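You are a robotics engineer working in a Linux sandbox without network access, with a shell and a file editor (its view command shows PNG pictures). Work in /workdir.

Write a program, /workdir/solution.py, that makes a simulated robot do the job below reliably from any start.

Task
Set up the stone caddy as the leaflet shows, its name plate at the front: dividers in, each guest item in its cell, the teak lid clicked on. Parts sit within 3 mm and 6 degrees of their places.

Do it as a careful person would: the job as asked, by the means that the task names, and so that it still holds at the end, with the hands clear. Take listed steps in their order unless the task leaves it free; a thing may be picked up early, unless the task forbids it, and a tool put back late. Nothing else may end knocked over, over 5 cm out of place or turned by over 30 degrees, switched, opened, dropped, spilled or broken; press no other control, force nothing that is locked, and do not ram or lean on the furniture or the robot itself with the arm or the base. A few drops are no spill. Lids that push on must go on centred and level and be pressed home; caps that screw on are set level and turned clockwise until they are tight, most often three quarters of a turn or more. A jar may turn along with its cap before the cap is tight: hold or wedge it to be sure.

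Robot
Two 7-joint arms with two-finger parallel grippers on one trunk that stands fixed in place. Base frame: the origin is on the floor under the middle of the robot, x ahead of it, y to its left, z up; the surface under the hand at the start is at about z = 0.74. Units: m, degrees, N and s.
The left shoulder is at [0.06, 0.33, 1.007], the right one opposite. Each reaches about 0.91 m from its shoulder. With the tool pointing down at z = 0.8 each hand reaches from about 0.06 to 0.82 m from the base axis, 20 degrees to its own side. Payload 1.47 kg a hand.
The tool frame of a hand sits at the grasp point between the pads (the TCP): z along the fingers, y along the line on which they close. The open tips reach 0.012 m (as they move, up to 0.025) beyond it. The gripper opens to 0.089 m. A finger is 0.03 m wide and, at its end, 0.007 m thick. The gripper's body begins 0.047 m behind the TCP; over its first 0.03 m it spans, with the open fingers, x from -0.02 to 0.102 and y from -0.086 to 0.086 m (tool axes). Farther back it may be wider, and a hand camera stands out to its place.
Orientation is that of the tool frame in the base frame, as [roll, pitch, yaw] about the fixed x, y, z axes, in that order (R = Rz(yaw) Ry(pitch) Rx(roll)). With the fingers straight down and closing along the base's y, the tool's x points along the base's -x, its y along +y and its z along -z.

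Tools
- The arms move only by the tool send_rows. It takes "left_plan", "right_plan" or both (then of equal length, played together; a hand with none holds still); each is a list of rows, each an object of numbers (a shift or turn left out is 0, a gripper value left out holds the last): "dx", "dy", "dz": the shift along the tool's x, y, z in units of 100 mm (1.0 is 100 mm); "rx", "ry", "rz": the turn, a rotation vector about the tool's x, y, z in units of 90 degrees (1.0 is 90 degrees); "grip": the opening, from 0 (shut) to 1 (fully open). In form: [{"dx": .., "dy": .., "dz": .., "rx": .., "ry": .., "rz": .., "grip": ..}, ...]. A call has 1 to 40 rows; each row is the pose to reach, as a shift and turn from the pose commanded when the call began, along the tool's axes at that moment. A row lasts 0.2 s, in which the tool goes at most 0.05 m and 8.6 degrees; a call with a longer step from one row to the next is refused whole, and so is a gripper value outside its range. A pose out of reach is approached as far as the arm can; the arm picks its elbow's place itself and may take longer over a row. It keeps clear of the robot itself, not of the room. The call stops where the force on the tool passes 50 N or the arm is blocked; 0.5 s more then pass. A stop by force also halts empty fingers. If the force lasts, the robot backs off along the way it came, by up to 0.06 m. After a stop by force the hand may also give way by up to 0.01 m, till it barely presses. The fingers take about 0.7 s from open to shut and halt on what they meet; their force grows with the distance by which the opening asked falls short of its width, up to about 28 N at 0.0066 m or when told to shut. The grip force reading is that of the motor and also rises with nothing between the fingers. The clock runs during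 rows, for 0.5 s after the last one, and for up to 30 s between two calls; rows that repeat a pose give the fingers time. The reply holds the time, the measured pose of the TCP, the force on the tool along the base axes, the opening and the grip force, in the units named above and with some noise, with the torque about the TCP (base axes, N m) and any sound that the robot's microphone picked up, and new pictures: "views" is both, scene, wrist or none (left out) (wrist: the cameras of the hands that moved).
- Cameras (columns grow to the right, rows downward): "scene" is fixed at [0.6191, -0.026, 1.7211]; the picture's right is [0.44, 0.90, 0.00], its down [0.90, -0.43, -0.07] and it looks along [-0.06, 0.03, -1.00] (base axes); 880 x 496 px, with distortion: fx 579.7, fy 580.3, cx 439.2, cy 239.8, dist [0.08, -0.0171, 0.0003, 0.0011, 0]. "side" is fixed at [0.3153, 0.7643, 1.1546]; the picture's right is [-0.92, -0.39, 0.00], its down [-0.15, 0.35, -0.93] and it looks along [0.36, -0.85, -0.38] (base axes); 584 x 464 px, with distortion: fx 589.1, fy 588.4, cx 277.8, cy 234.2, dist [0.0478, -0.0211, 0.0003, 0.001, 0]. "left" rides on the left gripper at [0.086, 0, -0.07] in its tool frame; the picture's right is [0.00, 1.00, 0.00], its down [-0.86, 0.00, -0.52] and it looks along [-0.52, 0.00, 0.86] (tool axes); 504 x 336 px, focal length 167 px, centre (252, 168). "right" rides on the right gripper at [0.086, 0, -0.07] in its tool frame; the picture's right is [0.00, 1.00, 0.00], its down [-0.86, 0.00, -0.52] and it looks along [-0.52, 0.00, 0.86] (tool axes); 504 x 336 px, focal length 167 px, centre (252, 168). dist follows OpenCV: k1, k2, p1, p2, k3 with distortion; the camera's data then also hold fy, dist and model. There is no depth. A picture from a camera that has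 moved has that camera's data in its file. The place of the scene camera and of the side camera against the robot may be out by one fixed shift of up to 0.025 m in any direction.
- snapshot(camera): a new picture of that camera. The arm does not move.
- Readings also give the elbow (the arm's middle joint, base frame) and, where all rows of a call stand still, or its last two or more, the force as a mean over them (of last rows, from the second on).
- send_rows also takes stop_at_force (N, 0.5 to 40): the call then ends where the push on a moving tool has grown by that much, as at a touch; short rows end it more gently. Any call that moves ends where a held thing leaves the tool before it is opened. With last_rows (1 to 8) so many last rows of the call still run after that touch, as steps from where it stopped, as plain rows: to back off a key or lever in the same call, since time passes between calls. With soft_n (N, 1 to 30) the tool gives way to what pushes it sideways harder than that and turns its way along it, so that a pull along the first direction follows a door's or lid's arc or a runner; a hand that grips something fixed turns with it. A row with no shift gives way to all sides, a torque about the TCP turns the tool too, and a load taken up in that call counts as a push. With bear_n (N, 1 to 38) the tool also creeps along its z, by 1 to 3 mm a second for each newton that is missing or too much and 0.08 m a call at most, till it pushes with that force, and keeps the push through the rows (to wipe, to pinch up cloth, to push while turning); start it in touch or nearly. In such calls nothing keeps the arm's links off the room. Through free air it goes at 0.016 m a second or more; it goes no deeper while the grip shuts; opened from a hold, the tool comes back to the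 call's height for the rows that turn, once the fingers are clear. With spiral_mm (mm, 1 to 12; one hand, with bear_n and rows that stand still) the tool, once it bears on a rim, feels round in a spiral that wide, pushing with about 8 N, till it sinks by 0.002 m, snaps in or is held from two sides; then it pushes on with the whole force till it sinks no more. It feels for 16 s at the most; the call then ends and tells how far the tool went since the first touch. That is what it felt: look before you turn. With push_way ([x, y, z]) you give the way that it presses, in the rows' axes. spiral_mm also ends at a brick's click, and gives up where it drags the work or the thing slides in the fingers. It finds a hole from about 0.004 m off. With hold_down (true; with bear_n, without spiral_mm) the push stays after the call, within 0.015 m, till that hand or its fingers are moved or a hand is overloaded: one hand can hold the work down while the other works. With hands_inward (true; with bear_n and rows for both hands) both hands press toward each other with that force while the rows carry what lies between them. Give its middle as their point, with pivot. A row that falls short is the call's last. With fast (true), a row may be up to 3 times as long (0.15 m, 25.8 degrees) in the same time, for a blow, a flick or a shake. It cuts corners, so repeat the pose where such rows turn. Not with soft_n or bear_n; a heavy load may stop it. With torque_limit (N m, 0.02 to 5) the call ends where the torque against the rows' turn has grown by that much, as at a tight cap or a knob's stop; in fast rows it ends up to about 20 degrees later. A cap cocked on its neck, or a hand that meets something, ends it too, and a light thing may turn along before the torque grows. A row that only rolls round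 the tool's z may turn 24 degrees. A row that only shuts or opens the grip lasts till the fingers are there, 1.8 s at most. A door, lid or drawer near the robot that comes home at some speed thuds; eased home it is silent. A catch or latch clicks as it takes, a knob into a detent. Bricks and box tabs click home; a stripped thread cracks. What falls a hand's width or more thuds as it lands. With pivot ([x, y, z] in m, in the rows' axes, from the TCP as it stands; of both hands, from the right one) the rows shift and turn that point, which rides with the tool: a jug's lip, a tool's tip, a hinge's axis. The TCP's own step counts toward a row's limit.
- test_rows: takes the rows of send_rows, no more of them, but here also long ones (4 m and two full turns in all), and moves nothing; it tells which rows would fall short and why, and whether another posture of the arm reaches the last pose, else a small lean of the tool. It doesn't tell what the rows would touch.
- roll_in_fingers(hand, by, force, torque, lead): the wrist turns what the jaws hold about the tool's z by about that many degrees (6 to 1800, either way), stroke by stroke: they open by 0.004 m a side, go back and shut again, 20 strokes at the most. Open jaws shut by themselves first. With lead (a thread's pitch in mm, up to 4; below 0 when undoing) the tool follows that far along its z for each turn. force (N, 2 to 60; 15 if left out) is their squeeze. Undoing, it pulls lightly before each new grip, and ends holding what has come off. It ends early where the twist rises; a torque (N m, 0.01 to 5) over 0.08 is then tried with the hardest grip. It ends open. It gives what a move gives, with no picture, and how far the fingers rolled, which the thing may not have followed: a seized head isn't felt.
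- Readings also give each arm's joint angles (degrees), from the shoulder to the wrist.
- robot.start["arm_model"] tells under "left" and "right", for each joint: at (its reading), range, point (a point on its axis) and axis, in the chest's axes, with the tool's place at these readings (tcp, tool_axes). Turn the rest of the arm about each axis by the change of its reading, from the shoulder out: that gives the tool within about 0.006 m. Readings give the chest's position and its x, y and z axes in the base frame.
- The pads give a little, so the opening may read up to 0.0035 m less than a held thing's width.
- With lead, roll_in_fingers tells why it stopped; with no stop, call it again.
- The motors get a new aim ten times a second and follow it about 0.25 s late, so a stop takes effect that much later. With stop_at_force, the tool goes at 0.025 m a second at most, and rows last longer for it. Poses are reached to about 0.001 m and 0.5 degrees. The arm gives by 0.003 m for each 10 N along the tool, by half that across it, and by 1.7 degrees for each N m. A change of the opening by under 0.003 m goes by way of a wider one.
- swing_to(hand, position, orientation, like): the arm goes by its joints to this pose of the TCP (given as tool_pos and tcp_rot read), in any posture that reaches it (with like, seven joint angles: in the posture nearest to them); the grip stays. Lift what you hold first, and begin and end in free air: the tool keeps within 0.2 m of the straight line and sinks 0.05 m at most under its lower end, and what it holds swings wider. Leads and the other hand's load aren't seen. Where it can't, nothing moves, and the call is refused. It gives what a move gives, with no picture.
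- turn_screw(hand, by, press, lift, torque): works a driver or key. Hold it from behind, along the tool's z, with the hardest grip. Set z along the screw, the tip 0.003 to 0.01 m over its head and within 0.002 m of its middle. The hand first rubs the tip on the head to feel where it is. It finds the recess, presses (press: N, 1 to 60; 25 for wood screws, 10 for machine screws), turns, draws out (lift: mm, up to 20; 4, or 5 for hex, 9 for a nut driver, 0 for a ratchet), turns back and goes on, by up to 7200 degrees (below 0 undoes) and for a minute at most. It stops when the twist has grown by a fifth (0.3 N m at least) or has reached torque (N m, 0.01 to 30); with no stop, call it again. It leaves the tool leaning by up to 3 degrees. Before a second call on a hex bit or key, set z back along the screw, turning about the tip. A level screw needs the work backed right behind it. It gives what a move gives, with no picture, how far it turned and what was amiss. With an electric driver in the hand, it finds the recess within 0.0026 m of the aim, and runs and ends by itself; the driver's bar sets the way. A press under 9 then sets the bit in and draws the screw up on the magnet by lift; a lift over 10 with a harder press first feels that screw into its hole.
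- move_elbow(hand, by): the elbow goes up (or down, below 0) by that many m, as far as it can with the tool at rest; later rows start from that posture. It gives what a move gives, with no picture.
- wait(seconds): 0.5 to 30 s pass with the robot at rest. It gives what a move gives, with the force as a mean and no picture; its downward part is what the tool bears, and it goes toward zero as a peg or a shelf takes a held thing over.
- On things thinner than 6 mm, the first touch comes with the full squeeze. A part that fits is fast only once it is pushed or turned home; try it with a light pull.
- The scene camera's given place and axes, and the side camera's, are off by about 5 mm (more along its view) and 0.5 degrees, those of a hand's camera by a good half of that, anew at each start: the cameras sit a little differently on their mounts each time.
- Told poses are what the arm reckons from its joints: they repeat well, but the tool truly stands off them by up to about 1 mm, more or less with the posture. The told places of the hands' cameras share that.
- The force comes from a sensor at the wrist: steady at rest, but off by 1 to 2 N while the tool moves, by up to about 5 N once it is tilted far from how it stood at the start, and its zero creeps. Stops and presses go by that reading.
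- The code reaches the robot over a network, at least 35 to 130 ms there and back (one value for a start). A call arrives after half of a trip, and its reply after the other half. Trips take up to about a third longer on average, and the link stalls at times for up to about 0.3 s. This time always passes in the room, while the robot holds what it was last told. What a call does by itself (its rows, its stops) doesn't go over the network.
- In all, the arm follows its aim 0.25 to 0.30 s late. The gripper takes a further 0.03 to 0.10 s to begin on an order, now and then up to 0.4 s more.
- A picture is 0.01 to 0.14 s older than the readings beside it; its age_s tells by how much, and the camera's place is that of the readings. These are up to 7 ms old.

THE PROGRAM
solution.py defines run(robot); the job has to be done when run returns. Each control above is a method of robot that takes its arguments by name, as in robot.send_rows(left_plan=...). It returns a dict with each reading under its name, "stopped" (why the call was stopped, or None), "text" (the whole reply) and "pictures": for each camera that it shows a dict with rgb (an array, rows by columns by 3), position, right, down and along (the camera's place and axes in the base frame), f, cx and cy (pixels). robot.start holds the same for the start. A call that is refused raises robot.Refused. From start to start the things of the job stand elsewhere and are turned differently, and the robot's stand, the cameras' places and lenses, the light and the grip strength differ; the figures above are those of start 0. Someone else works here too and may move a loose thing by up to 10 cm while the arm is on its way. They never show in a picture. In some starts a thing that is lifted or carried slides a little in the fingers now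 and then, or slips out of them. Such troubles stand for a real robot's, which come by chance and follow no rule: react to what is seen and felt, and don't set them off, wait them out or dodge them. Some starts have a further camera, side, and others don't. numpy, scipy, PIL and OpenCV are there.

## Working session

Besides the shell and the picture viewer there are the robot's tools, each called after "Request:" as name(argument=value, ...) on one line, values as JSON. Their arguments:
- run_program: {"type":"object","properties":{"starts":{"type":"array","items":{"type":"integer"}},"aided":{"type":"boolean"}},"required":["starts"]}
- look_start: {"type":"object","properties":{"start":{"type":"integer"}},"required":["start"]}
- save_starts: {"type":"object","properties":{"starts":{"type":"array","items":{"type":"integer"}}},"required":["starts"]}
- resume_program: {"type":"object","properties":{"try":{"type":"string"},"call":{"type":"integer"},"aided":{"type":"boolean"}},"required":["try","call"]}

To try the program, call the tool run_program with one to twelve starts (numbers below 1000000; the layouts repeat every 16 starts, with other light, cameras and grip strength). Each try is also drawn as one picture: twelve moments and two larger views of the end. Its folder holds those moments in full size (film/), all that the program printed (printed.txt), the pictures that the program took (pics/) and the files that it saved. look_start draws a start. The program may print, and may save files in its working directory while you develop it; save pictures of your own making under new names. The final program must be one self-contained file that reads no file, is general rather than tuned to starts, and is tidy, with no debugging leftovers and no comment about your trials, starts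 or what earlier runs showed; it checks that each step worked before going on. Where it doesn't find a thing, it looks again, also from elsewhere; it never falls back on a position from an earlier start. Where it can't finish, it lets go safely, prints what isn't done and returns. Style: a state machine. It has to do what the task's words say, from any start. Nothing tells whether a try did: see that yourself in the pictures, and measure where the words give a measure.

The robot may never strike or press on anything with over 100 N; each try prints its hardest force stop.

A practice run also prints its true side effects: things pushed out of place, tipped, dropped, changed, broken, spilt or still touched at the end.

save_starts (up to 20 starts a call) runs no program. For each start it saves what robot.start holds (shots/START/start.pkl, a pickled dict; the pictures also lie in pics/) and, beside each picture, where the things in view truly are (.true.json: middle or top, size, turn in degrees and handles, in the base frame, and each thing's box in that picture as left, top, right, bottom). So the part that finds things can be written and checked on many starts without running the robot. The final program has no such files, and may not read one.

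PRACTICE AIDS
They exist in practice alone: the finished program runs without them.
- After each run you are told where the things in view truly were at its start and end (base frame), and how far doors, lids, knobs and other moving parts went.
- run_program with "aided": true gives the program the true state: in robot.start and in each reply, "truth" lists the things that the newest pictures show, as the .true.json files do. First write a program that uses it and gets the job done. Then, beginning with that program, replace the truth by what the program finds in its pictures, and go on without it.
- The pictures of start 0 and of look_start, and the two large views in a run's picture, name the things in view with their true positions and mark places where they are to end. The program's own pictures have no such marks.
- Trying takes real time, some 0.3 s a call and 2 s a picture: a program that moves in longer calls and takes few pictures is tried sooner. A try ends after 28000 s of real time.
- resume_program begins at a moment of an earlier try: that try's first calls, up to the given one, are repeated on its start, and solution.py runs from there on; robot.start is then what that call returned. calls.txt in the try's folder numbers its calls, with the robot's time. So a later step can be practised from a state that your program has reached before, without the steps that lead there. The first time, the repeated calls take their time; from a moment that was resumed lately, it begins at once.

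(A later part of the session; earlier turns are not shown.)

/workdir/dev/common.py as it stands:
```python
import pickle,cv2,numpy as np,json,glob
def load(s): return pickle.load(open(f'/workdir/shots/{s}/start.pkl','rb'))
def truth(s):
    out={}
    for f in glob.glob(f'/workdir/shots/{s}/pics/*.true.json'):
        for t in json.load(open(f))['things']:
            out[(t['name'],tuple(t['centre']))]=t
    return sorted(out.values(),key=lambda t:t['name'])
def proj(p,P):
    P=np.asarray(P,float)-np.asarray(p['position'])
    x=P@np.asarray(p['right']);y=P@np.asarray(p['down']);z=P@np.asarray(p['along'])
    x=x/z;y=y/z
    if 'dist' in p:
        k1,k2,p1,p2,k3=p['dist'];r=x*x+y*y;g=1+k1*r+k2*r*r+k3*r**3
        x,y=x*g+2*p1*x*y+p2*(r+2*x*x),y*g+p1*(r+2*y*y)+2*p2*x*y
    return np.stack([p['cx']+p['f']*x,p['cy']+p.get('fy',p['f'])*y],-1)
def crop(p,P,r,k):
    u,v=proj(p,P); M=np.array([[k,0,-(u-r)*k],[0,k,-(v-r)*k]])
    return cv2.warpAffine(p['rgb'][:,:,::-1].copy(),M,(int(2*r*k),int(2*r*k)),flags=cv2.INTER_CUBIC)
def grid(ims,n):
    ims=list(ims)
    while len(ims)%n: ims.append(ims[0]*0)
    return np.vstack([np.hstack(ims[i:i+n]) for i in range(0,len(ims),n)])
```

```bash
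cd /workdir; cat src/h_planning.py dev/dbg.py; cat dev/lib.py
```

```text
# ---------------------------------------------------------------------------------------------
# Planning
# ---------------------------------------------------------------------------------------------

FRONT_YAW = -90.0       # the caddy's yaw with its name plate toward the robot
PLAY = 0.003            # how far each finger opens to let go of something


def swept(poses, points):
    return np.array([apply(pose, points) for pose in poses])


def plan_route(world, hand, goal, opening):
    """A way up, over and down to the goal, as low as the things between allow. A long way passes
    above all loose parts, since one may have been moved into it."""
    start, skin = hand.aim, gripper_points(max(opening or 0, hand.gap))
    if hand.held:
        skin = np.vstack([skin, apply(hand.hold, hand.held.shape.skin)])

    def clearance(poses):
        steps = poses[:1] + [step for a, b in zip(poses, poses[1:]) for step in between(a, b, 0.01, 4)]
        return world.clearance(swept(steps, skin))

    turned = hand.roll(goal) - hand.roll(start) + wrap(hand.azimuth(goal) - hand.azimuth(start))
    tilted = untwist(inverse(start) @ turn('z', -turned) @ goal) * (0, 0, 0, 1, 1, 1)
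    span = goal[:3, 3] - start[:3, 3]
    count = int(max(length(span[:2]) / 0.03, np.hypot(turned, np.degrees(length(tilted))) / 7.5)) + 1
    at_ends = min(clearance([start]), clearance([goal]), 0.008) - 0.003
    lowest = max(start[2, 3], goal[2, 3])
    floor = TABLE + 0.02
    if length(span[:2]) > 0.05:
        floor = TABLE + max([0.012] + [part.top for part in world.loose() if not part.held]) + 0.008
    for inward, height in itertools.product((0, 0.06, 0.12), np.arange(lowest, lowest + 0.25, 0.01)):
        over = []
        for s in np.linspace(0, 1, count + 1):
            pose = turn('z', turned * s) @ start @ twist(tilted * s)
            pose[:3, 3] = start[:3, 3] + span * s
            pose[:2, 3] += unit((hand.shoulder - pose[:3, 3])[:2]) * inward * np.sin(np.pi * s)
            pose[2, 3] = height
            over.append(pose)
        up, down = between(start, over[0], 0.02), between(over[-1], goal, 0.02)
        up, over, down = ([hand.drawn_in(pose) for pose in leg] for leg in (up, over, down))
        if (swept(over, skin)[..., 2].min() > floor and clearance(over) > 0.014
                and clearance([start] + up) > at_ends and clearance(over[-1:] + down) > at_ends):
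            return up + over + over[-1:] + down
    raise Setback('there is no free way for the %s hand' % hand.name)


def plan_hold(world, hand, part, pose, grasp, play, least=0.001, taste=lambda tool: 0.0):
    """The best turn for the hand to hold the part at this pose, the fingers open by play.

    Returns its score and the part's pose, spun to suit; the score is None if nothing suits.
    """
    best = None, None
    skin = gripper_points(grasp.width + 2 * play)
    for spun in (pose @ spin for spin in part.spins()):
        tool = spun @ grasp.pose
        way = [tool, tool @ shift(z=-0.015), tool @ shift(z=-0.03), shift(z=0.015) @ tool]
        if abs(tool[2, 1]) > 0.1 or tool[2, 2] > -0.6 or not all(map(hand.reaches, way)):
            continue
        points = swept(way, skin)
        clearance = world.clearance(points, part)
        if clearance > least and points[..., 2].min() > TABLE + 0.001:
            score = (100 * min(clearance, 0.008) + taste(tool) - (hand.roll(tool) / 360) ** 2
                     - 5 * max(hand.stretch(tool) - 0.56, 0))
            if best[0] is None or score > best[0]:
                best = score, spun
    return best


def plan_pick(world, hands, part, grasps):
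    """The best hand and grasp for taking the part where it is, with the part's pose spun to
    suit and the fingers' play; None if there are none."""
    options = []
    for hand, grasp in itertools.product(hands, grasps):
        for play in (0.012, 0.006):
            score, spun = plan_hold(world, hand, part, part.pose, grasp, play)
            if score is not None:
                score += 40 * play - abs(grasp.slant) / 60 - 0.3 * hand.stretch(spun @ grasp.pose)
                options.append((score, hand, grasp, spun, play))
    return max(options, key=lambda option: option[0])[1:] if options else None


def plan_insertion(world, hand, part):
    """How to spin the held part at its place so that the fingers have most room, and the camera
    looks from outside. Fingers may brush the cartons, which are loose in their cells."""
    def outward(tool):
        return 6 * length((apply(tool, CAMERA_MOUNT) - world.caddy.middle)[:2])

    score, spun = plan_hold(world, hand, part, world.place_of(part), part.head, PLAY, -0.004, outward)
    if score is None:
        raise Setback('the hand has no room at the place of the %s' % part.name)
    return inverse(world.place_of(part)) @ spun


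def serving(hands, caddy):
    """The hands that reach every cell of a caddy that stands at this pose."""
    cells = apply(caddy, [(x, y, 0) for x in (-PITCH, PITCH) for y in (-PITCH / 2, PITCH / 2)])
    return [hand for hand in hands
            if all(hand.stretch(pointing_down(x, y, 0.96, 0)) < 0.63 for x, y, _ in cells)]


def distance_to_way(way, points):
    """How near the caddy comes to each point of the table as it passes through these poses."""
    local = swept([inverse(pose) for pose in way], points)
    return np.linalg.norm(np.maximum(np.abs(local[..., :2]) - CADDY_HALF, 0), axis=-1).min(0)


def slide_ways(start, x, y):
    """Ways to bring the caddy to a spot, front first: turning as it goes, or at one place."""
    span, turned = np.array([x, y]) - start[:2, 3], wrap(FRONT_YAW - yaw_of(start))
    moves = np.linspace(0, 1, int(length(span) / 0.015) + 2)
    turns = np.linspace(0, 1, int(abs(turned) / 6) + 2)
    stages = [[(s, s) for s in max(moves, turns, key=len)]]
    for at in (0, 0.5, 1):
        stages.append([(s, 0) for s in moves if s < at] + [(at, t) for t in turns]
                      + [(s, 1) for s in moves if s > at])
    return [[standing(*(start[:2, 3] + span * s), TABLE, yaw_of(start) + turned * t) for s, t in stage]
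            for stage in stages]


def plan_slide(world, hands):
    """Where to slide the caddy so that the least has to be shifted: its way (empty if it may
    stay) and the parts that stand in that way."""
    start, loose = world.caddy.pose, [part for part in world.loose() if part.pose is not None]
    middles = np.array([part.middle for part in loose]).reshape(-1, 3)
    sizes = np.array([np.linalg.norm((apply(part.pose, part.shape.corners) - part.middle)[:, :2],
                                     axis=1).max() for part in loose])
    fixed = np.array([not part.waist for part in loose], bool)
    near = {hand: np.array([hand.stretch(pointing_down(x, y, 0.81, 0)) < MOST_STRETCH
                            for x, y, _ in middles], bool) for hand in hands}
    outline = world.caddy.shape.skin[world.caddy.shape.skin[:, 2] == 0]
    least_room = min(0.015, world.room_at(apply(start, outline)).min() - 0.003)

    ways = [[]] if abs(wrap(yaw_of(start) - FRONT_YAW)) < 3 else []
    for x, y in itertools.product(np.arange(0.48, 0.71, 0.02), np.arange(-0.12, 0.21, 0.02)):
        ways += slide_ways(start, x, y)
    best = np.inf, None, None
    for way in ways:
        end = way[-1] if way else start
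        servers = serving(hands, end)
        far = ~np.any([near[hand] for hand in servers], axis=0)
        if not servers or (far & fixed).any():
            continue
        blocking, cost = np.zeros(len(loose), bool), 0.8 * (len(servers) < len(hands))
        if way:
            room = world.room_at(swept(way, outline)).min(1)
            if room.min() < max(least_room, 0.001) or room[-1] < 0.025:
                continue
            blocking = ~fixed & (distance_to_way(way, middles) < sizes + 0.016)
            cost += 0.5 + 2 * length((end - start)[:2, 3]) + 2 * abs(end[0, 3] - 0.56)
        cost += (far | blocking).sum()
        if cost < best[0]:
            best = cost, way, [part for part, blocks in zip(loose, blocking) if blocks]
    if best[1] is None:
        raise Setback('the caddy cannot be brought within reach')
    return best[1:]


def plan_wall_grip(world, hands, way):
    """The hand, and its pose on the caddy, that can slide it farthest along the way; and how far."""
    best, skin = (0, 0, None, None), gripper_points(0.036)
    height = FLOOR + 0.010 + tip_reach(WALL)
    for hand, side, flip in itertools.product(hands, range(4), (0, 180)):
        place = turn('z', 90 * side) @ shift(0, CADDY_HALF[1 - side % 2] - WALL / 2, height)
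        grip = place @ turn('z', flip) @ DOWN
        tools = [pose @ grip for pose in way]
        count = 0
        while (count < len(way) and hand.reaches(shift(z=0.04) @ tools[count])
               and abs(hand.roll(tools[count]) - hand.roll(tools[max(count - 1, 0)])) < 90
               and world.clearance(apply(tools[count], skin), world.caddy) > 0.002):
            count += 1
        if count > 1:
            ease = -max(map(hand.stretch, tools[:count])) - 0.05 * (side % 2)
            best = max(best, (count, ease, hand, grip), key=lambda option: option[:2])
    if best[2] is None:
        raise Setback('no hand can take hold of the caddy')
    return best[2], best[3], best[0]


def plan_spot(world, hand, part, grasp, servers, way):
    """A free spot, off the caddy's way, where this hand can stand the part for a serving hand."""
    spots = GROUND[::5, ::5].reshape(-1, 2)
    spots = np.c_[spots, np.full(len(spots), TABLE + 0.007)]
    spots = spots[(spots[:, 0] > 0.36) & (np.abs(spots[:, 1]) < 0.42) & (world.room_at(spots) > 0.05)]
    space = np.min([distance_to_way(way + [world.caddy.pose], spots)]
                   + [thing.shape.distance(apply(inverse(thing.pose), spots))
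                      for thing in world.known(part)], axis=0)
    origin = hand.pose[:3, 3] if part.pose is None else part.middle
    cost = np.linalg.norm(spots - origin, axis=1) - 5 * np.minimum(space, 0.075)
    for x, y, _ in spots[space > 0.05][np.argsort(cost[space > 0.05])]:
        if any(server.stretch(pointing_down(x, y, 0.9, 0)) < 0.6 for server in servers):
            score, spun = plan_hold(world, hand, part, shift(x, y, TABLE), grasp, 0.008)
            if score is not None:
                return spun
    raise Setback('there is no free spot for the %s' % part.name)


# ---- development hooks ----
import pickle, time, os, traceback
_LOG = open('log.txt', 'w')
_T = [0.0]
def _fmt(a):
    if isinstance(a, (float, np.floating)): return '%.2f' % a
    if isinstance(a, np.ndarray): return '[' + ' '.join('%.2f' % x for x in a.ravel()) + ']'
    return str(a)
def log(*a):
    if a[0] == 'merit' and (a[3] is None or a[3] > 0.72): return
    _LOG.write('%.0f #%d ' % (_T[0], _N[0]) + ' '.join(map(_fmt, a)) + '\n'); _LOG.flush()
_N = [0]
_fit0 = fit
_F = [0]
def fit(sightings, hiders=(), reaches=(4, 3, 2, 1.5), camera_spread=None):
    v0 = sightings[0][0]
    if v0.tool is not None:
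        rec = dict(views=[(v.camera, v.picture, v.tool, v.gap, [(e.start, e.pivot, e.spread, e.in_hand, e.colours, e.shape.high) for e in es]) for v, es in sightings], fix=v0.fixes[v0.camera].copy(), reaches=reaches)
    m = _fit0(sightings, hiders, reaches, camera_spread)
    if v0.tool is not None:
        _F[0] += 1
        os.makedirs('fits', exist_ok=True)
        ims = []
        for view, _ in sightings[:4]:
            k = 2
            im = cv2.resize(view.rgb[:, :, ::-1].astype(np.uint8), None, fx=k, fy=k, interpolation=cv2.INTER_CUBIC)
            for v, e, pts, pix, nrm, _ in m:
                if v is not view: continue
                pose = e.frame(v) @ e.pose
                for q in v.project(apply(pose, e.shape.edges(apply(inverse(pose), v.pose[:3, 3]))[0])):
                    cv2.circle(im, tuple(np.int32(np.round((q + .5) * k - .5))), 0, (0, 0, 255), -1)
                if len(pts):
                    miss = ((v.project(apply(pose, pts)) - pix) * nrm).sum(1)
                    for q, d in zip(pix, miss):
                        cv2.circle(im, tuple(np.int32(np.round((q + .5) * k - .5))), 1, (0, 255, 0) if abs(d) < .8 else (0, 255, 255), -1)
            ims.append(im[60:600, 204:804])
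        cv2.imwrite('fits/%03d_%d.jpg' % (_N[0], _F[0]), np.hstack(ims))
    return m
_view0 = View.__init__
def _view(self, camera, picture, *a, **k):
    _view0(self, camera, picture, *a, **k); self.picture = picture
    os.makedirs('views', exist_ok=True)
    w = _JOB[0].world if _JOB else None
    state = w and dict(fixes={c: f.copy() for c, f in w.fixes.items()}, things={t.name: (t.pose, t.rest, getattr(t, 'placed', False)) for t in [w.leaflet, w.caddy] + w.parts}, held={h.name: (h.held and h.held.name, h.hold) for h in _JOB[0].hands})
    if _TR[0] and w:
        for h in _JOB[0].hands:
            if h.held and h.name == camera:
                mid = apply(h.pose @ h.hold, h.held.shape.middle)
                ts = [t for t in _TR[0] if h.held.name.replace('first ', '').replace('second ', '') in t['name']]
                if ts:
                    t = min(ts, key=lambda t: length(mid - t['centre']))
                    log('  true-hold', (np.array(t['centre']) - mid) @ h.pose[:3, :3] * 1000, 'tilt', t['tilt'])
    if _TR[0] and w and camera == 'scene':
        for th in w.known(w.leaflet):
            nm = th.name.replace('first ', '').replace('second ', '')
            ts = [t for t in _TR[0] if nm in t['name']]
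            if ts:
                t = min(ts, key=lambda t: length(th.middle - t['centre']))
                if length(th.middle - t['centre']) > 0.006 or t['tilt'] > 2: log('  TRUE', th.name, (np.array(t['centre']) - th.middle) * 1000, 'tilt', t['tilt'])
        for th in w.parts:
            if th.pose is None: log('  TRUE missing', th.name, [(t['centre'], t['yaw'], t['tilt']) for t in _TR[0] if th.name.replace('first ', '').replace('second ', '') in t['name']]) if w.front_known else None
    pickle.dump(dict(camera=camera, picture=picture, tool=self.tool, gap=self.gap, state=state, truth=_TR[0]), open('views/%03d.pkl' % _N[0], 'wb'))
View.__init__ = _view
_JOB, _TR = [], [None]
class _Spy:
    def __init__(s, r): s.r = r; s.start = r.start; s.Refused = r.Refused
    def __getattr__(s, n):
        def call(**k):
            _N[0] += 1
            r = getattr(s.r, n)(**k)
            _T[0] = r.get('t', _T[0]); _TR[0] = r.get('truth')
            snd = {k: v for k, v in r.items() if not k.startswith(('left_', 'right_', 'chest')) and k not in ('t', 'text', 'pictures', 'truth', 'stopped') and 'allow a turn' not in k and 'stopped in' not in k and k != 'taken'}
            if r.get('stopped') and 'as much as was asked' not in r['stopped'] or snd: log('  !', n, r.get('stopped'), snd)
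            return r
        return call
def _traced(name):
    f = getattr(Job, name)
    def g(self, *a):
        t = time.process_time()
        log('>', name, self.part and self.part.name, self.hand and self.hand.name)
        if name in ('choose',): pickle.dump((self.world.fixes, self.world.room, {t.name: (t.pose, t.rest, getattr(t, 'placed', False)) for t in [self.world.leaflet, self.world.caddy] + self.world.parts}, [h.calibrated for h in self.hands], self.caddy_set), open('views/state%03d.pkl' % _N[0], 'wb'))
        try: return f(self, *a)
        except Exception as e:
            log('  EXC', repr(e)); raise
    setattr(Job, name, g)
for _n, _f in list(vars(Job).items()):
    if callable(_f) and _f.__code__.co_argcount == 1 and _n != 'run': _traced(_n)
def run(robot):
    job = Job(_Spy(robot)); _JOB.append(job); t = time.process_time()
    if os.path.exists('/workdir/dev/resume.pkl'):
        fixes, job.world.room, things, cal, job.caddy_set = pickle.load(open('/workdir/dev/resume.pkl', 'rb'))
        job.world.fixes.update(fixes); job.world.front_known = True
        for th in [job.world.leaflet, job.world.caddy] + job.world.parts: th.pose, th.rest, th.placed = things[th.name]
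        for h, c in zip(job.hands, cal): h.calibrated = c
    try: job.run()
    except Exception: log(traceback.format_exc()); raise
    log('cpu', time.process_time() - t)
import glob,pickle,json
exec(''.join(open(f).read() for f in sorted(glob.glob('/workdir/src/[a-y]_*.py'))))
from common import load,truth,grid
def told_tool(d,h):
    T=shift(*d[h+'_tool_pos']);T[:3,:3]=Rotation.from_euler('xyz',d[h+'_tcp_rot'],degrees=True).as_matrix();return T
def overlay(view,matches,k=3,box=None,extra=()):
    im=cv2.resize(view.rgb[:,:,::-1].astype(np.uint8),None,fx=k,fy=k,interpolation=cv2.INTER_CUBIC)
    allp=[]
    for v,e,pts,pix,nrm,_ in matches:
        if v is not view: continue
        pose=e.frame(v)@e.pose
        P=e.shape.edges(apply(inverse(pose),v.pose[:3,3]))[0]
        for q in v.project(apply(pose,P)): cv2.circle(im,tuple(np.int32(np.round((q+.5)*k-.5))),1,(0,0,255),-1)
        if len(pts)==0: continue
        miss=((v.project(apply(pose,pts))-pix)*nrm).sum(1)
        for q,m in zip(pix,miss): cv2.circle(im,tuple(np.int32(np.round((q+.5)*k-.5))),1,(0,255,0) if abs(m)<.8 else (0,255,255),-1)
        if e.colours!=('finger',): allp.append(pix)
    if box and allp:
        c=(np.vstack(allp).min(0)+np.vstack(allp).max(0))/2*k
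        im=cv2.warpAffine(im,np.array([[1,0,-int(c[0]-box/2)],[0,1,-int(c[1]-box/2)]],float),(box,box))
    return im
def misses(matches):
    return [((v.project(apply(e.frame(v)@e.pose,pts))-pix)*nrm).sum(1) for v,e,pts,pix,nrm,_ in matches]
NM={'shampoo':'guest shampoo bottle','body lotion':'guest body lotion bottle','shower gel':'guest shower gel bottle','bath salts':'bath salts box','shower cap':'shower cap box','cotton jar':'cotton jar','teak lid':'teak lid','long divider':'long divider','first short divider':'short divider','second short divider':'short divider','caddy':'stone caddy'}
def outline(v,things,col=(0,255,0)):
    im=v.rgb[:,:,::-1].astype(np.uint8).copy()
    for th in things:
        mask,win=v.silhouette(th.shape,th.pose); full=np.zeros(v.size,np.uint8); full[win]=mask
        cv2.drawContours(im,cv2.findContours(full,0,1)[0],-1,col,1)
    return im
def surveyed(pic,T):
    w=World(); v=View('scene',pic,w.fixes); w.survey(v)
    t=[t for t in T if t['name']=='stone caddy'][0]; P=standing(*t['centre'][:2],TABLE,t['yaw'])
    v.fixes['scene'][:3]=-v.told[:3,:3].T@(w.caddy.pose[:3,3]-P[:3,3])
    fit([(v,[Estimate(w.caddy.shape,w.caddy.colours,P,np.zeros(6))])],camera_spread=(.02,.02,.015,.5,.5,.5))
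    for th in w.known(): th.pose=None
    w.caddy.pose=P; w.survey(v); w.chart_room(v); w.front_known=True
    return w,v
def log(*a): print(*[np.round(x,2) if isinstance(x,(float,np.ndarray)) else x for x in a])
class Fake:
    def __init__(s): s.start=load(0)
def hands(): return [Hand(Fake(),'left',1),Hand(Fake(),'right',-1)]
def true_world(s):
    T=truth(s); w,v=surveyed(load(s)['pictures']['scene'],T); return w,v
def loadview(path):
    d=pickle.load(open(path,'rb')); w=World(); w.fixes.update({c:f.copy() for c,f in d['state']['fixes'].items()})
    for t in [w.leaflet,w.caddy]+w.parts: t.pose,t.rest,t.placed=d['state']['things'][t.name]
    w.room+=1
    return w,View(d['camera'],d['picture'],w.fixes,d['tool'],d['gap']),d
```

```bash
cd /workdir; for s in 6 7 8; do echo "== $s"; awk '/pick_to_insert teak lid/{f=1} f' runs/021_start$s/log.txt | head -60; done
```

```text
== 6
727 #314 > pick_to_insert teak lid right
738 #317 refine teak lid merit 0.87 share 0.98 88 climb [1.00 -2.00] moved [1.24 -0.33] 0.00 at [426.24 -60.33]
745 #320 refine teak lid merit 0.86 share 0.94 178 climb [0.00 0.00] moved [0.04 0.10] 0.00 at [426.28 -60.23]
750 #324 grip teak lid 35.20 26.00 slant 0 play 12.00
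752 #325 > insert teak lid right
759 #327 > sight_in teak lid right
760 #328   true-hold [0.87 0.86 -0.37] tilt 0
760 #328 hold teak lid [0.03 0.05 0.70] [0.00 -0.00 0.00] 43 52
760 #328 track caddy [0.19 0.12 -0.00] [-0.00 -0.00 0.10] 128 128
760 #328 track cotton jar [-0.45 0.02 -0.00] [0.00 -0.00 -0.00] 53 82
769 #332 lower teak lid at [-0.55 0.02 0.17] [-0.10 0.10 -0.12]
769 #332 > click teak lid right
770 #333 click 2.00 [0.35 -0.18 -0.10] [0.20 0.40 3.20]
771 #334 click 4.00 [0.95 0.32 -0.20] [-0.70 -0.50 6.10]
772 #335 click 6.00 [1.45 0.62 -0.20] [-1.50 -0.90 8.90]
773 #336 click 8.00 [1.55 0.72 -0.30] [-1.30 -1.00 11.50]
774 #337 click 10.00 [1.85 1.02 -0.40] [-2.60 -2.20 14.40]
776 #338 click 12.00 [1.85 1.22 -0.50] [-3.10 -2.90 17.30]
778 #340   EXC Setback('the teak lid does not go home')
778 #340 > recover teak lid right
779 #341 > insert teak lid right
781 #342 > sight_in teak lid right
782 #343   true-hold [1.00 0.86 -1.37] tilt 0
782 #343 hold teak lid [0.02 0.04 -0.29] [0.00 -0.00 0.00] 42 52
782 #343 track caddy [0.03 0.03 -0.00] [0.00 -0.00 -0.04] 127 129
782 #343 track cotton jar [-0.79 0.38 -0.00] [-0.00 -0.00 -0.00] 64 89
789 #346 lower teak lid at [-1.11 -0.09 -4.33] [-0.10 0.10 -0.06]
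790 #347    press [-0.71 -0.59 -4.23] [-0.68 0.86 -1.64] [-0.00 -0.05 -0.01]
794 #349 lower teak lid at [-1.21 -0.09 -0.03] [0.00 0.10 -0.06]
794 #349 > click teak lid right
795 #350 click 2.00 [0.74 -0.54 -0.10] [0.80 0.20 3.00]
796 #351 click 4.00 [1.14 0.06 -0.20] [0.00 -0.90 6.20]
797 #352 click 6.00 [1.64 0.66 -0.30] [-1.40 -1.30 9.20]
798 #353 click 8.00 [1.74 0.66 -0.40] [-1.80 -1.60 11.80]
799 #354 click 10.00 [2.04 0.76 -0.50] [-3.10 -2.50 14.70]
800 #355 click 12.00 [2.34 0.96 -0.60] [-3.60 -3.20 16.50]
802 #357   EXC Setback('the teak lid does not go home')
802 #357 > recover teak lid right
804 #358 > insert teak lid right
806 #359 > sight_in teak lid right
807 #360   true-hold [1.10 0.16 -1.47] tilt 0
807 #360 hold teak lid [0.02 0.02 -0.19] [0.01 -0.00 0.00] 40 52
807 #360 track caddy [0.10 0.01 -0.00] [-0.00 -0.00 0.16] 119 125
807 #360 track cotton jar [-0.51 0.61 -0.00] [-0.00 -0.00 -0.00] 40 66
811 #362 lower teak lid at [-0.33 0.34 -5.63] [0.10 -0.10 0.19]
812 #363    press [-0.03 0.04 -5.43] [0.11 -0.09 -1.88] [-0.00 -0.03 0.00]
816 #365 lower teak lid at [-1.03 0.14 -4.43] [0.10 -0.10 0.19]
817 #366    press [-0.63 -0.36 -4.33] [-1.04 0.26 -1.83] [-0.06 -0.02 0.00]
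820 #368 lower teak lid at [-1.43 0.04 -3.23] [0.10 0.00 0.19]
821 #369    press [-0.93 -0.16 -2.13] [-0.04 -0.02 0.13] [0.02 -0.01 -0.00]
823 #370 lower teak lid at [-1.43 0.04 0.07] [0.10 -0.10 0.19]
823 #370 > click teak lid right
824 #371 click 2.00 [0.76 0.08 -0.10] [1.00 -0.40 2.90]
825 #372 click 4.00 [0.96 0.18 -0.20] [0.00 -0.20 5.90]
826 #373 click 6.00 [1.26 0.48 -0.30] [-1.20 -0.60 9.00]
827 #374 click 8.00 [1.56 1.18 -0.50] [-2.80 -2.60 12.30]
828 #375 click 10.00 [1.76 1.38 -0.50] [-3.40 -3.00 15.10]
829 #376 click 12.00 [1.86 1.58 -0.60] [-4.80 -4.00 18.10]
831 #378   EXC Setback('the teak lid does not go home')
831 #378 > recover teak lid right
== 7
671 #301 > pick_to_insert teak lid right
682 #304 refine teak lid merit 0.87 share 0.99 88 climb [3.00 -5.00] moved [3.18 -3.40] 0.00 at [523.15 -183.40]
688 #307 refine teak lid merit 0.78 share 0.95 177 climb [0.00 0.00] moved [-0.11 0.25] 0.00 at [523.05 -183.15]
693 #311 grip teak lid 35.50 26.90 slant 0 play 12.00
695 #312 > insert teak lid right
703 #314 > sight_in teak lid right
704 #315   true-hold [0.30 -0.40 0.66] tilt 0
704 #315 hold teak lid [0.00 -0.07 -0.22] [0.01 -0.00 0.00] 50 51
704 #315 track caddy [0.35 -0.15 -0.00] [-0.00 0.00 0.06] 167 168
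704 #315 track cotton jar [-0.41 0.16 -0.00] [0.00 -0.00 -0.00] 57 84
712 #319 lower teak lid at [-0.09 0.18 -5.06] [-0.00 0.10 0.04]
714 #320    press [0.11 0.28 -3.66] [0.27 -0.21 -0.59] [0.01 -0.01 -0.01]
715 #321 lower teak lid at [0.11 0.28 -2.16] [0.00 0.00 0.04]
716 #322    press [0.11 0.38 -2.06] [0.36 -0.66 -2.25] [0.05 -0.02 -0.00]
716 #322 > click teak lid right
717 #323 click 2.00 [-0.00 0.48 1.00] [-1.90 -1.60 4.70]
718 #324 click 4.00 [0.30 0.68 1.00] [-2.90 -2.70 7.70]
719 #325 click 6.00 [0.40 0.78 0.90] [-3.20 -2.40 10.20]
720 #326 click 8.00 [0.70 1.08 0.90] [-4.40 -3.90 13.40]
721 #327 click 10.00 [0.90 1.38 0.80] [-5.90 -5.30 16.60]
722 #328 click 12.00 [0.90 1.48 0.70] [-6.40 -4.80 19.10]
724 #330   EXC Setback('the right hand was stopped: None')
724 #330 > recover teak lid right
725 #331 > insert teak lid right
728 #332 > sight_in teak lid right
729 #333   true-hold [0.24 0.34 0.36] tilt 0
729 #333 hold teak lid [-0.01 -0.06 -0.33] [0.00 -0.00 0.00] 50 51
729 #333 track caddy [-0.09 -0.04 -0.00] [0.00 -0.00 -0.16] 165 171
729 #333 track cotton jar [0.10 0.99 0.00] [-0.00 0.00 -0.00] 37 63
735 #336 lower teak lid at [-0.08 0.07 -1.96] [0.00 -0.20 0.17]
735 #336 > click teak lid right
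736 #337 click 2.00 [0.28 0.37 -0.10] [-1.10 -0.60 2.00]
737 #338 click 4.00 [0.28 0.37 -0.20] [-1.60 -0.50 4.50]
738 #339 click 6.00 [0.48 0.47 -0.30] [-2.90 -1.90 7.80]
739 #340 click 8.00 [0.58 0.47 -0.40] [-4.40 -3.50 11.20]
740 #341 click 10.00 [0.68 0.57 -0.20] [-4.50 -4.60 13.80]
741 #342 click 12.00 [0.78 0.57 -0.30] [-6.10 -6.60 17.40]
744 #344   EXC Setback('the teak lid does not go home')
744 #344 > recover teak lid right
744 #345 > insert teak lid right
746 #346 > sight_in teak lid right
747 #347   true-hold [0.27 -0.07 0.56] tilt 0
747 #347 hold teak lid [-0.01 -0.10 -0.51] [0.01 -0.00 0.00] 49 51
747 #347 track caddy [0.12 0.04 -0.00] [0.00 -0.00 0.02] 168 169
747 #347 track cotton jar [0.08 0.20 0.00] [0.00 -0.00 0.00] 45 66
754 #350 lower teak lid at [-0.29 0.24 -2.16] [0.10 -0.00 -0.10]
755 #351    press [-0.39 0.34 -2.16] [0.27 -0.86 -1.83] [-0.13 -0.01 -0.01]
755 #351 > click teak lid right
756 #352 click 2.00 [0.49 0.33 1.10] [-1.80 -1.80 4.70]
757 #353 click 4.00 [0.49 0.33 1.00] [-2.30 -1.30 7.00]
758 #354 click 6.00 [0.49 0.33 0.90] [-3.60 -3.00 10.40]
759 #355 click 8.00 [0.49 0.33 0.90] [-3.60 -4.20 13.30]
760 #356 click 10.00 [0.59 0.43 0.80] [-4.80 -5.60 16.60]
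761 #357 click 12.00 [0.69 0.43 0.80] [-6.20 -7.10 20.00]
764 #359   EXC Setback('the right hand was stopped: None')
764 #359 > recover teak lid right
764 #360 > set_down teak lid right
776 #365 > survey teak lid right
783 #368 merit scene teak lid 0.69
783 #368 > choose teak lid right
== 8
609 #276 > pick_to_insert teak lid right
619 #279 refine teak lid merit 0.89 share 0.94 88 climb [-1.00 1.00] moved [-1.40 0.88] 0.00 at [528.28 -268.37]
626 #282 refine teak lid merit 0.74 share 0.87 177 climb [0.00 0.00] moved [0.00 0.24] 0.00 at [528.29 -268.13]
630 #286 grip teak lid 36.00 15.80 slant 0 play 12.00
632 #287 > insert teak lid right
640 #289 > sight_in teak lid right
641 #290   true-hold [0.32 -0.46 0.16] tilt 0
641 #290 hold teak lid [-0.02 0.07 -0.38] [0.00 -0.00 0.00] 45 51
641 #290 track caddy [-0.30 -0.13 -0.00] [0.00 -0.00 -0.07] 164 164
641 #290 track cotton jar [0.04 0.04 0.00] [-0.00 0.00 -0.00] 56 82
653 #296 lower teak lid at [-0.55 0.27 -1.16] [0.10 0.00 0.12]
653 #296 > click teak lid right
654 #297 click 2.00 [0.64 0.15 -0.10] [-1.20 -0.30 3.70]
655 #298 click 4.00 [1.14 0.15 0.10] [-2.20 -1.00 6.60]
656 #299 click 6.00 [1.14 0.25 0.00] [-3.20 -1.10 9.40]
657 #300 click 8.00 [1.24 0.35 -0.10] [-3.80 -1.50 12.60]
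658 #301 click 10.00 [1.84 0.55 -0.20] [-4.70 -1.90 15.60]
659 #302 click 12.00 [2.54 0.65 0.10] [-6.60 -2.70 18.80]
661 #304   EXC Setback('the right hand was stopped: None')
661 #304 > recover teak lid right
662 #305 > insert teak lid right
664 #306 > sight_in teak lid right
665 #307   true-hold [0.35 -0.20 -0.04] tilt 1
665 #307 hold teak lid [-0.14 0.07 -0.42] [-0.00 0.00 0.00] 41 54
665 #307 track caddy [0.25 0.02 -0.00] [-0.00 0.00 0.16] 144 147
665 #307 track cotton jar [-0.08 0.58 0.00] [0.00 -0.00 -0.00] 40 66
674 #311 lower teak lid at [-0.17 0.22 -1.46] [-0.10 -0.10 -0.12]
674 #311 > click teak lid right
675 #312 click 2.00 [0.67 0.32 -0.10] [-0.80 0.00 3.30]
676 #313 click 4.00 [0.57 0.32 -0.20] [-1.20 0.20 6.30]
677 #314 click 6.00 [0.87 0.32 -0.50] [-2.40 -0.80 9.30]
678 #315 click 8.00 [1.17 0.32 -0.50] [-3.80 -1.60 12.50]
679 #316 click 10.00 [1.37 0.42 -0.60] [-5.70 -2.50 15.80]
680 #317 click 12.00 [1.77 0.42 -0.40] [-7.50 -3.30 19.10]
682 #319   EXC Setback('the teak lid does not go home')
682 #319 > recover teak lid right
682 #320 > insert teak lid right
685 #321 > sight_in teak lid right
686 #322   true-hold [0.22 -0.46 0.26] tilt 2
686 #322 hold teak lid [-0.08 -0.01 -0.32] [0.00 -0.00 -0.00] 44 54
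686 #322 track caddy [0.39 0.37 -0.00] [0.00 0.00 -0.01] 139 140
686 #322 track cotton jar [0.07 0.34 0.00] [-0.00 0.00 -0.00] 40 62
690 #324 lower teak lid at [-0.31 0.21 -1.16] [0.10 0.20 -0.23]
690 #324 > click teak lid right
692 #325 click 2.00 [0.80 0.41 -0.10] [-0.70 0.20 3.50]
692 #326 click 4.00 [0.70 0.31 -0.20] [-2.10 0.20 6.40]
693 #327 click 6.00 [0.70 0.41 -0.20] [-2.80 -0.70 9.30]
694 #328 click 8.00 [0.90 0.41 -0.30] [-6.00 -1.40 13.20]
695 #329 click 10.00 [0.90 0.41 -0.30] [-6.60 -2.70 16.20]
696 #330 click 12.00 [1.00 0.41 -0.40] [-8.50 -3.10 19.60]
698 #332   EXC Setback('the teak lid does not go home')
698 #332 > recover teak lid right
699 #333 > set_down teak lid right
712 #338 > survey teak lid right
718 #341 > choose teak lid right
718 #341 > pick_to_insert teak lid right
726 #344 refine teak lid merit 0.86 share 0.90 88 climb [0.00 1.00] moved [-0.03 0.13] 0.00 at [469.97 -119.87]
732 #347 refine teak lid merit 0.88 share 0.89 177 climb [0.00 0.00] moved [0.18 -0.33] 0.00 at [470.15 -120.20]
737 #351 grip teak lid 36.00 16.00 slant 0 play 12.00
739 #352 > insert teak lid right
```

```bash
cd /workdir; for s in 4 5 1 3; do echo "== $s"; awk '/pick_to_insert teak lid/{f=1} f' runs/021_start$s/log.txt | grep -v "track caddy\|> sight\|refine\|> click" | cut -c1-150 | head -70; done; ls runs/021_start6
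```

```text
== 4
758 #330 > pick_to_insert teak lid left
780 #340 grip teak lid 35.60 27.30 slant 0 play 12.00
781 #341 > insert teak lid left
789 #344   true-hold [-0.02 -0.63 -0.17] tilt 1
789 #344 hold teak lid [0.01 0.07 -0.36] [0.01 -0.00 -0.00] 41 53
789 #344 track cotton jar [-0.13 0.21 -0.00] [0.00 -0.00 -0.00] 41 83
798 #348 lower teak lid at [0.00 -0.39 -0.53] [0.10 0.00 0.05]
799 #349 click 2.00 [0.20 -0.69 -0.10] [-0.40 0.10 2.60]
800 #350 click 4.00 [0.40 -0.89 -0.30] [-1.30 0.80 5.90]
801 #351 click 6.00 [0.70 -1.09 -0.40] [-1.60 1.10 8.70]
802 #352   ! send_rows None {'heard': 'snap'}
802 #352 click 8.00 [1.10 -0.99 -1.40] [-2.70 3.00 11.40]
806 #355 > check teak lid left
808 #357 track teak lid [0.05 -0.63 -0.22] [0.50 -1.69 0.00] 61 66
808 #357 track teak lid [-0.33 -0.60 -0.00] [0.00 -0.00 -0.00] 60 66
808 #357 > survey teak lid left
816 #360 > choose teak lid left
816 #360 > finish teak lid left
816 #360 cpu 47.92
== 5
829 #370 > pick_to_insert teak lid right
852 #380 grip teak lid 35.50 16.70 slant 0 play 12.00
853 #381 > insert teak lid right
862 #384   true-hold [-0.30 -0.80 0.58] tilt 0
862 #384 hold teak lid [-0.07 -0.13 -0.26] [0.01 -0.00 -0.00] 40 51
862 #384 track cotton jar [-0.21 0.18 -0.00] [0.00 -0.00 -0.00] 55 83
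874 #390 lower teak lid at [0.18 0.41 -3.48] [0.00 0.10 -0.05]
876 #391    press [0.08 0.51 -3.38] [-0.11 -0.53 -2.32] [-0.03 -0.02 0.01]
877 #392 click 2.00 [0.11 0.81 1.00] [-0.60 -0.60 5.10]
878 #393 click 4.00 [0.21 0.91 0.90] [-0.70 -1.30 8.10]
879 #394 click 6.00 [0.61 1.01 0.80] [-2.00 -2.20 11.00]
880 #395   ! send_rows None {'heard': 'snap'}
880 #395 click 8.00 [1.01 0.71 -0.00] [-3.10 -4.10 13.00]
883 #398 > check teak lid right
885 #400 track teak lid [-0.28 -0.20 -0.14] [-0.92 -1.59 0.00] 63 65
885 #400 track teak lid [-0.58 -0.15 -0.00] [-0.00 -0.00 -0.00] 62 66
885 #400 > survey teak lid right
894 #403 > choose teak lid right
894 #403 > finish teak lid right
894 #403 cpu 49.86
== 1
623 #281 > pick_to_insert teak lid right
643 #291 grip teak lid 35.70 21.20 slant 0 play 12.00
644 #292 > insert teak lid right
654 #295   true-hold [0.21 0.03 0.03] tilt 0
654 #295 hold teak lid [-0.06 -0.04 -0.49] [0.01 -0.00 -0.00] 31 52
654 #295 track cotton jar [-0.31 -0.24 -0.00] [0.00 -0.00 0.00] 47 83
660 #298 lower teak lid at [0.43 0.26 -4.83] [0.20 0.00 0.21]
661 #299    press [0.23 0.47 -3.43] [0.34 -0.07 -0.02] [0.01 -0.01 0.00]
662 #300 lower teak lid at [0.03 0.37 -1.33] [0.10 0.00 0.21]
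663 #301 click 2.00 [0.18 0.47 -0.10] [-1.50 -0.70 3.30]
664 #302 click 4.00 [0.28 0.67 -0.20] [-2.00 -1.20 6.90]
665 #303 click 6.00 [0.38 0.77 -0.30] [-2.50 -2.00 9.70]
666 #304 click 8.00 [0.38 0.97 -0.40] [-4.20 -2.30 13.20]
667 #305 click 10.00 [0.58 1.07 -0.40] [-5.20 -2.70 15.60]
668 #306 click 12.00 [0.68 1.37 -0.40] [-6.80 -4.20 19.20]
670 #308   EXC Setback('the teak lid does not go home')
670 #308 > recover teak lid right
671 #309 > insert teak lid right
675 #311   true-hold [0.54 -0.21 -0.27] tilt 0
675 #311 hold teak lid [0.01 -0.11 -0.28] [-0.01 -0.00 -0.00] 34 52
675 #311 track cotton jar [-0.05 0.46 0.00] [-0.00 -0.00 -0.00] 50 86
687 #317 lower teak lid at [-0.31 0.05 -1.33] [-0.00 -0.10 -0.07]
688 #318 click 2.00 [0.62 0.04 -0.10] [-1.50 -0.30 3.60]
689 #319 click 4.00 [0.82 0.14 -0.10] [-3.20 -2.20 7.30]
690 #320 click 6.00 [0.82 0.14 -0.20] [-3.30 -2.40 10.20]
691 #321 click 8.00 [0.82 0.14 -0.20] [-5.00 -4.00 13.90]
692 #322 click 10.00 [0.82 0.34 -0.30] [-6.70 -5.50 17.70]
693 #323 click 12.00 [0.92 0.44 -0.30] [-8.30 -6.90 21.40]
695 #325   EXC Setback('the teak lid does not go home')
695 #325 > recover teak lid right
696 #326 > insert teak lid right
699 #328   true-hold [0.44 -0.37 -0.37] tilt 0
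699 #328 hold teak lid [0.02 -0.11 -0.42] [0.01 -0.00 -0.00] 34 52
699 #328 track cotton jar [0.01 0.32 0.00] [-0.00 -0.00 -0.00] 46 87
706 #331 lower teak lid at [-0.27 0.35 -1.23] [-0.00 0.00 -0.10]
707 #332 click 2.00 [0.47 0.44 0.00] [-1.50 -0.30 3.70]
708 #333 click 4.00 [0.57 0.54 -0.10] [-1.30 -1.00 6.60]
709 #334 click 6.00 [0.57 0.54 -0.20] [-3.10 -2.60 10.40]
710 #335 click 8.00 [0.67 0.54 -0.30] [-4.70 -4.40 14.00]
711 #336 click 10.00 [0.67 0.64 -0.30] [-6.60 -5.50 17.60]
712 #337 click 12.00 [0.77 0.74 -0.40] [-8.30 -7.20 21.50]
714 #339   EXC Setback('the teak lid does not go home')
714 #339 > recover teak lid right
715 #340 > set_down teak lid right
727 #345 > survey teak lid right
733 #348 > choose teak lid right
733 #348 > pick_to_insert teak lid right
754 #358 grip teak lid 35.70 21.10 slant 0 play 12.00
755 #359 > insert teak lid right
764 #362   true-hold [0.65 0.26 -0.23] tilt 0
764 #362 hold teak lid [0.03 -0.09 -0.38] [-0.00 -0.00 0.00] 26 52
764 #362 track cotton jar [0.14 0.04 0.00] [-0.00 0.00 -0.00] 48 85
770 #365 lower teak lid at [-0.26 0.27 -0.77] [-0.00 0.10 0.24]
771 #366 click 2.00 [0.67 0.57 -0.20] [-0.60 0.00 3.60]
772 #367 click 4.00 [0.67 0.77 -0.30] [-0.60 -0.30 6.40]
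773 #368 click 6.00 [0.97 1.27 -0.50] [-1.20 -1.20 9.50]
774 #369   ! send_rows None {'heard': 'snap'}
774 #369 click 8.00 [1.17 1.17 -0.90] [-2.50 -1.90 12.30]
778 #372 > check teak lid right
780 #374 track teak lid [-0.28 -0.49 -0.35] [0.11 -2.22 -0.00] 65 65
780 #374 track teak lid [-0.64 -0.41 0.00] [0.00 -0.00 -0.00] 66 66
780 #374 > survey teak lid right
788 #377 > choose teak lid right
788 #377 > finish teak lid right
788 #377 cpu 41.44
== 3
660 #305 > pick_to_insert teak lid right
680 #315 grip teak lid 35.90 23.60 slant 0 play 12.00
681 #316 > insert teak lid right
693 #320   true-hold [1.55 0.89 -0.17] tilt 0
693 #320 hold teak lid [0.04 0.07 -0.73] [-0.00 -0.00 0.00] 48 53
693 #320 track cotton jar [-0.25 -0.01 -0.00] [0.00 -0.00 0.00] 55 83
703 #325 lower teak lid at [0.05 -0.33 -0.51] [-0.10 -0.10 -0.14]
704 #326 click 2.00 [0.15 -0.13 0.00] [-1.20 -0.10 3.30]
705 #327 click 4.00 [0.25 0.07 -0.10] [-1.60 -1.70 6.80]
706 #328 click 6.00 [0.55 0.57 0.10] [-3.00 -2.70 10.50]
707 #329 click 8.00 [0.75 0.77 0.00] [-3.70 -2.80 13.60]
708 #330 click 10.00 [1.05 1.07 0.00] [-5.20 -3.80 17.20]
709 #331 click 12.00 [1.05 0.97 -0.30] [-6.00 -3.80 20.40]
711 #333   EXC Setback('the teak lid does not go home')
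711 #333 > recover teak lid right
712 #334 > insert teak lid right
715 #336   true-hold [0.75 1.07 -0.79] tilt 0
715 #336 hold teak lid [0.03 -0.02 -0.81] [0.01 -0.00 -0.00] 45 53
715 #336 track cotton jar [-0.37 0.72 -0.00] [0.00 -0.00 0.00] 61 85
722 #339 lower teak lid at [-0.79 -0.18 -0.81] [0.10 -0.10 -0.15]
723 #340 click 2.00 [0.69 -0.18 -0.10] [1.00 0.90 2.50]
724 #341 click 4.00 [0.89 -0.08 -0.20] [-1.00 -0.40 6.30]
725 #342 click 6.00 [0.99 0.02 -0.20] [-2.20 -1.40 9.90]
726 #343 click 8.00 [1.09 0.12 -0.30] [-3.80 -2.70 13.80]
727 #344 click 10.00 [1.29 0.22 -0.30] [-5.50 -4.20 17.80]
728 #345 click 12.00 [1.49 0.22 -0.50] [-7.70 -5.50 21.70]
730 #347   EXC Setback('the teak lid does not go home')
730 #347 > recover teak lid right
731 #348 > insert teak lid right
734 #350   true-hold [0.75 0.24 -0.39] tilt 0
734 #350 hold teak lid [0.02 -0.03 -0.62] [0.01 -0.00 -0.00] 42 53
734 #350 track cotton jar [0.05 0.10 -0.00] [0.00 -0.00 0.00] 47 65
740 #353 lower teak lid at [-0.61 -0.03 -0.61] [-0.00 -0.10 -0.04]
742 #354 click 2.00 [0.61 0.27 -0.10] [0.10 -0.30 3.40]
742 #355 click 4.00 [0.51 0.27 -0.20] [-0.30 -0.50 6.40]
744 #356 click 6.00 [0.61 0.27 -0.20] [-2.20 -1.80 10.20]
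744 #357 click 8.00 [0.71 0.27 -0.30] [-3.90 -3.00 14.00]
745 #358 click 10.00 [0.81 0.37 -0.30] [-5.60 -4.20 17.80]
746 #359 click 12.00 [1.01 0.37 -0.20] [-7.20 -5.60 21.50]
748 #361   EXC Setback('the teak lid does not go home')
748 #361 > recover teak lid right
749 #362 > set_down teak lid right
761 #367 > survey teak lid right
768 #370 > choose teak lid right
768 #370 > pick_to_insert teak lid right
788 #380 grip teak lid 35.90 23.30 slant 0 play 12.00
789 #381 > insert teak lid right
797 #384   true-hold [1.43 1.00 0.27] tilt 0
797 #384 hold teak lid [-0.01 -0.00 -1.00] [0.01 -0.00 -0.00] 51 54
797 #384 track cotton jar [-0.16 0.18 -0.00] [-0.00 -0.00 0.00] 41 63
806 #388 lower teak lid at [-0.37 0.22 -0.66] [0.00 -0.10 0.23]
807 #389 click 2.00 [0.27 0.52 -0.10] [0.10 -0.30 3.20]
808 #390 click 4.00 [1.07 0.92 -0.40] [-1.30 -0.70 7.00]
809 #391   ! send_rows None {'heard': 'snap'}
809 #391 click 6.00 [1.17 0.92 -1.20] [-1.10 -1.40 8.40]
812 #394 > check teak lid right
814 #396 track teak lid [0.03 0.50 -0.39] [-0.89 -1.16 -0.00] 54 65
814 #396 track teak lid [-0.37 0.54 -0.00] [-0.00 -0.00 0.00] 52 66
814 #396 > survey teak lid right
822 #399 > choose teak lid right
822 #399 > finish teak lid right
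822 #399 cpu 43.23
calls.txt
film
film.png
fits
log.txt
pics
printed.txt
solution.py
views
```

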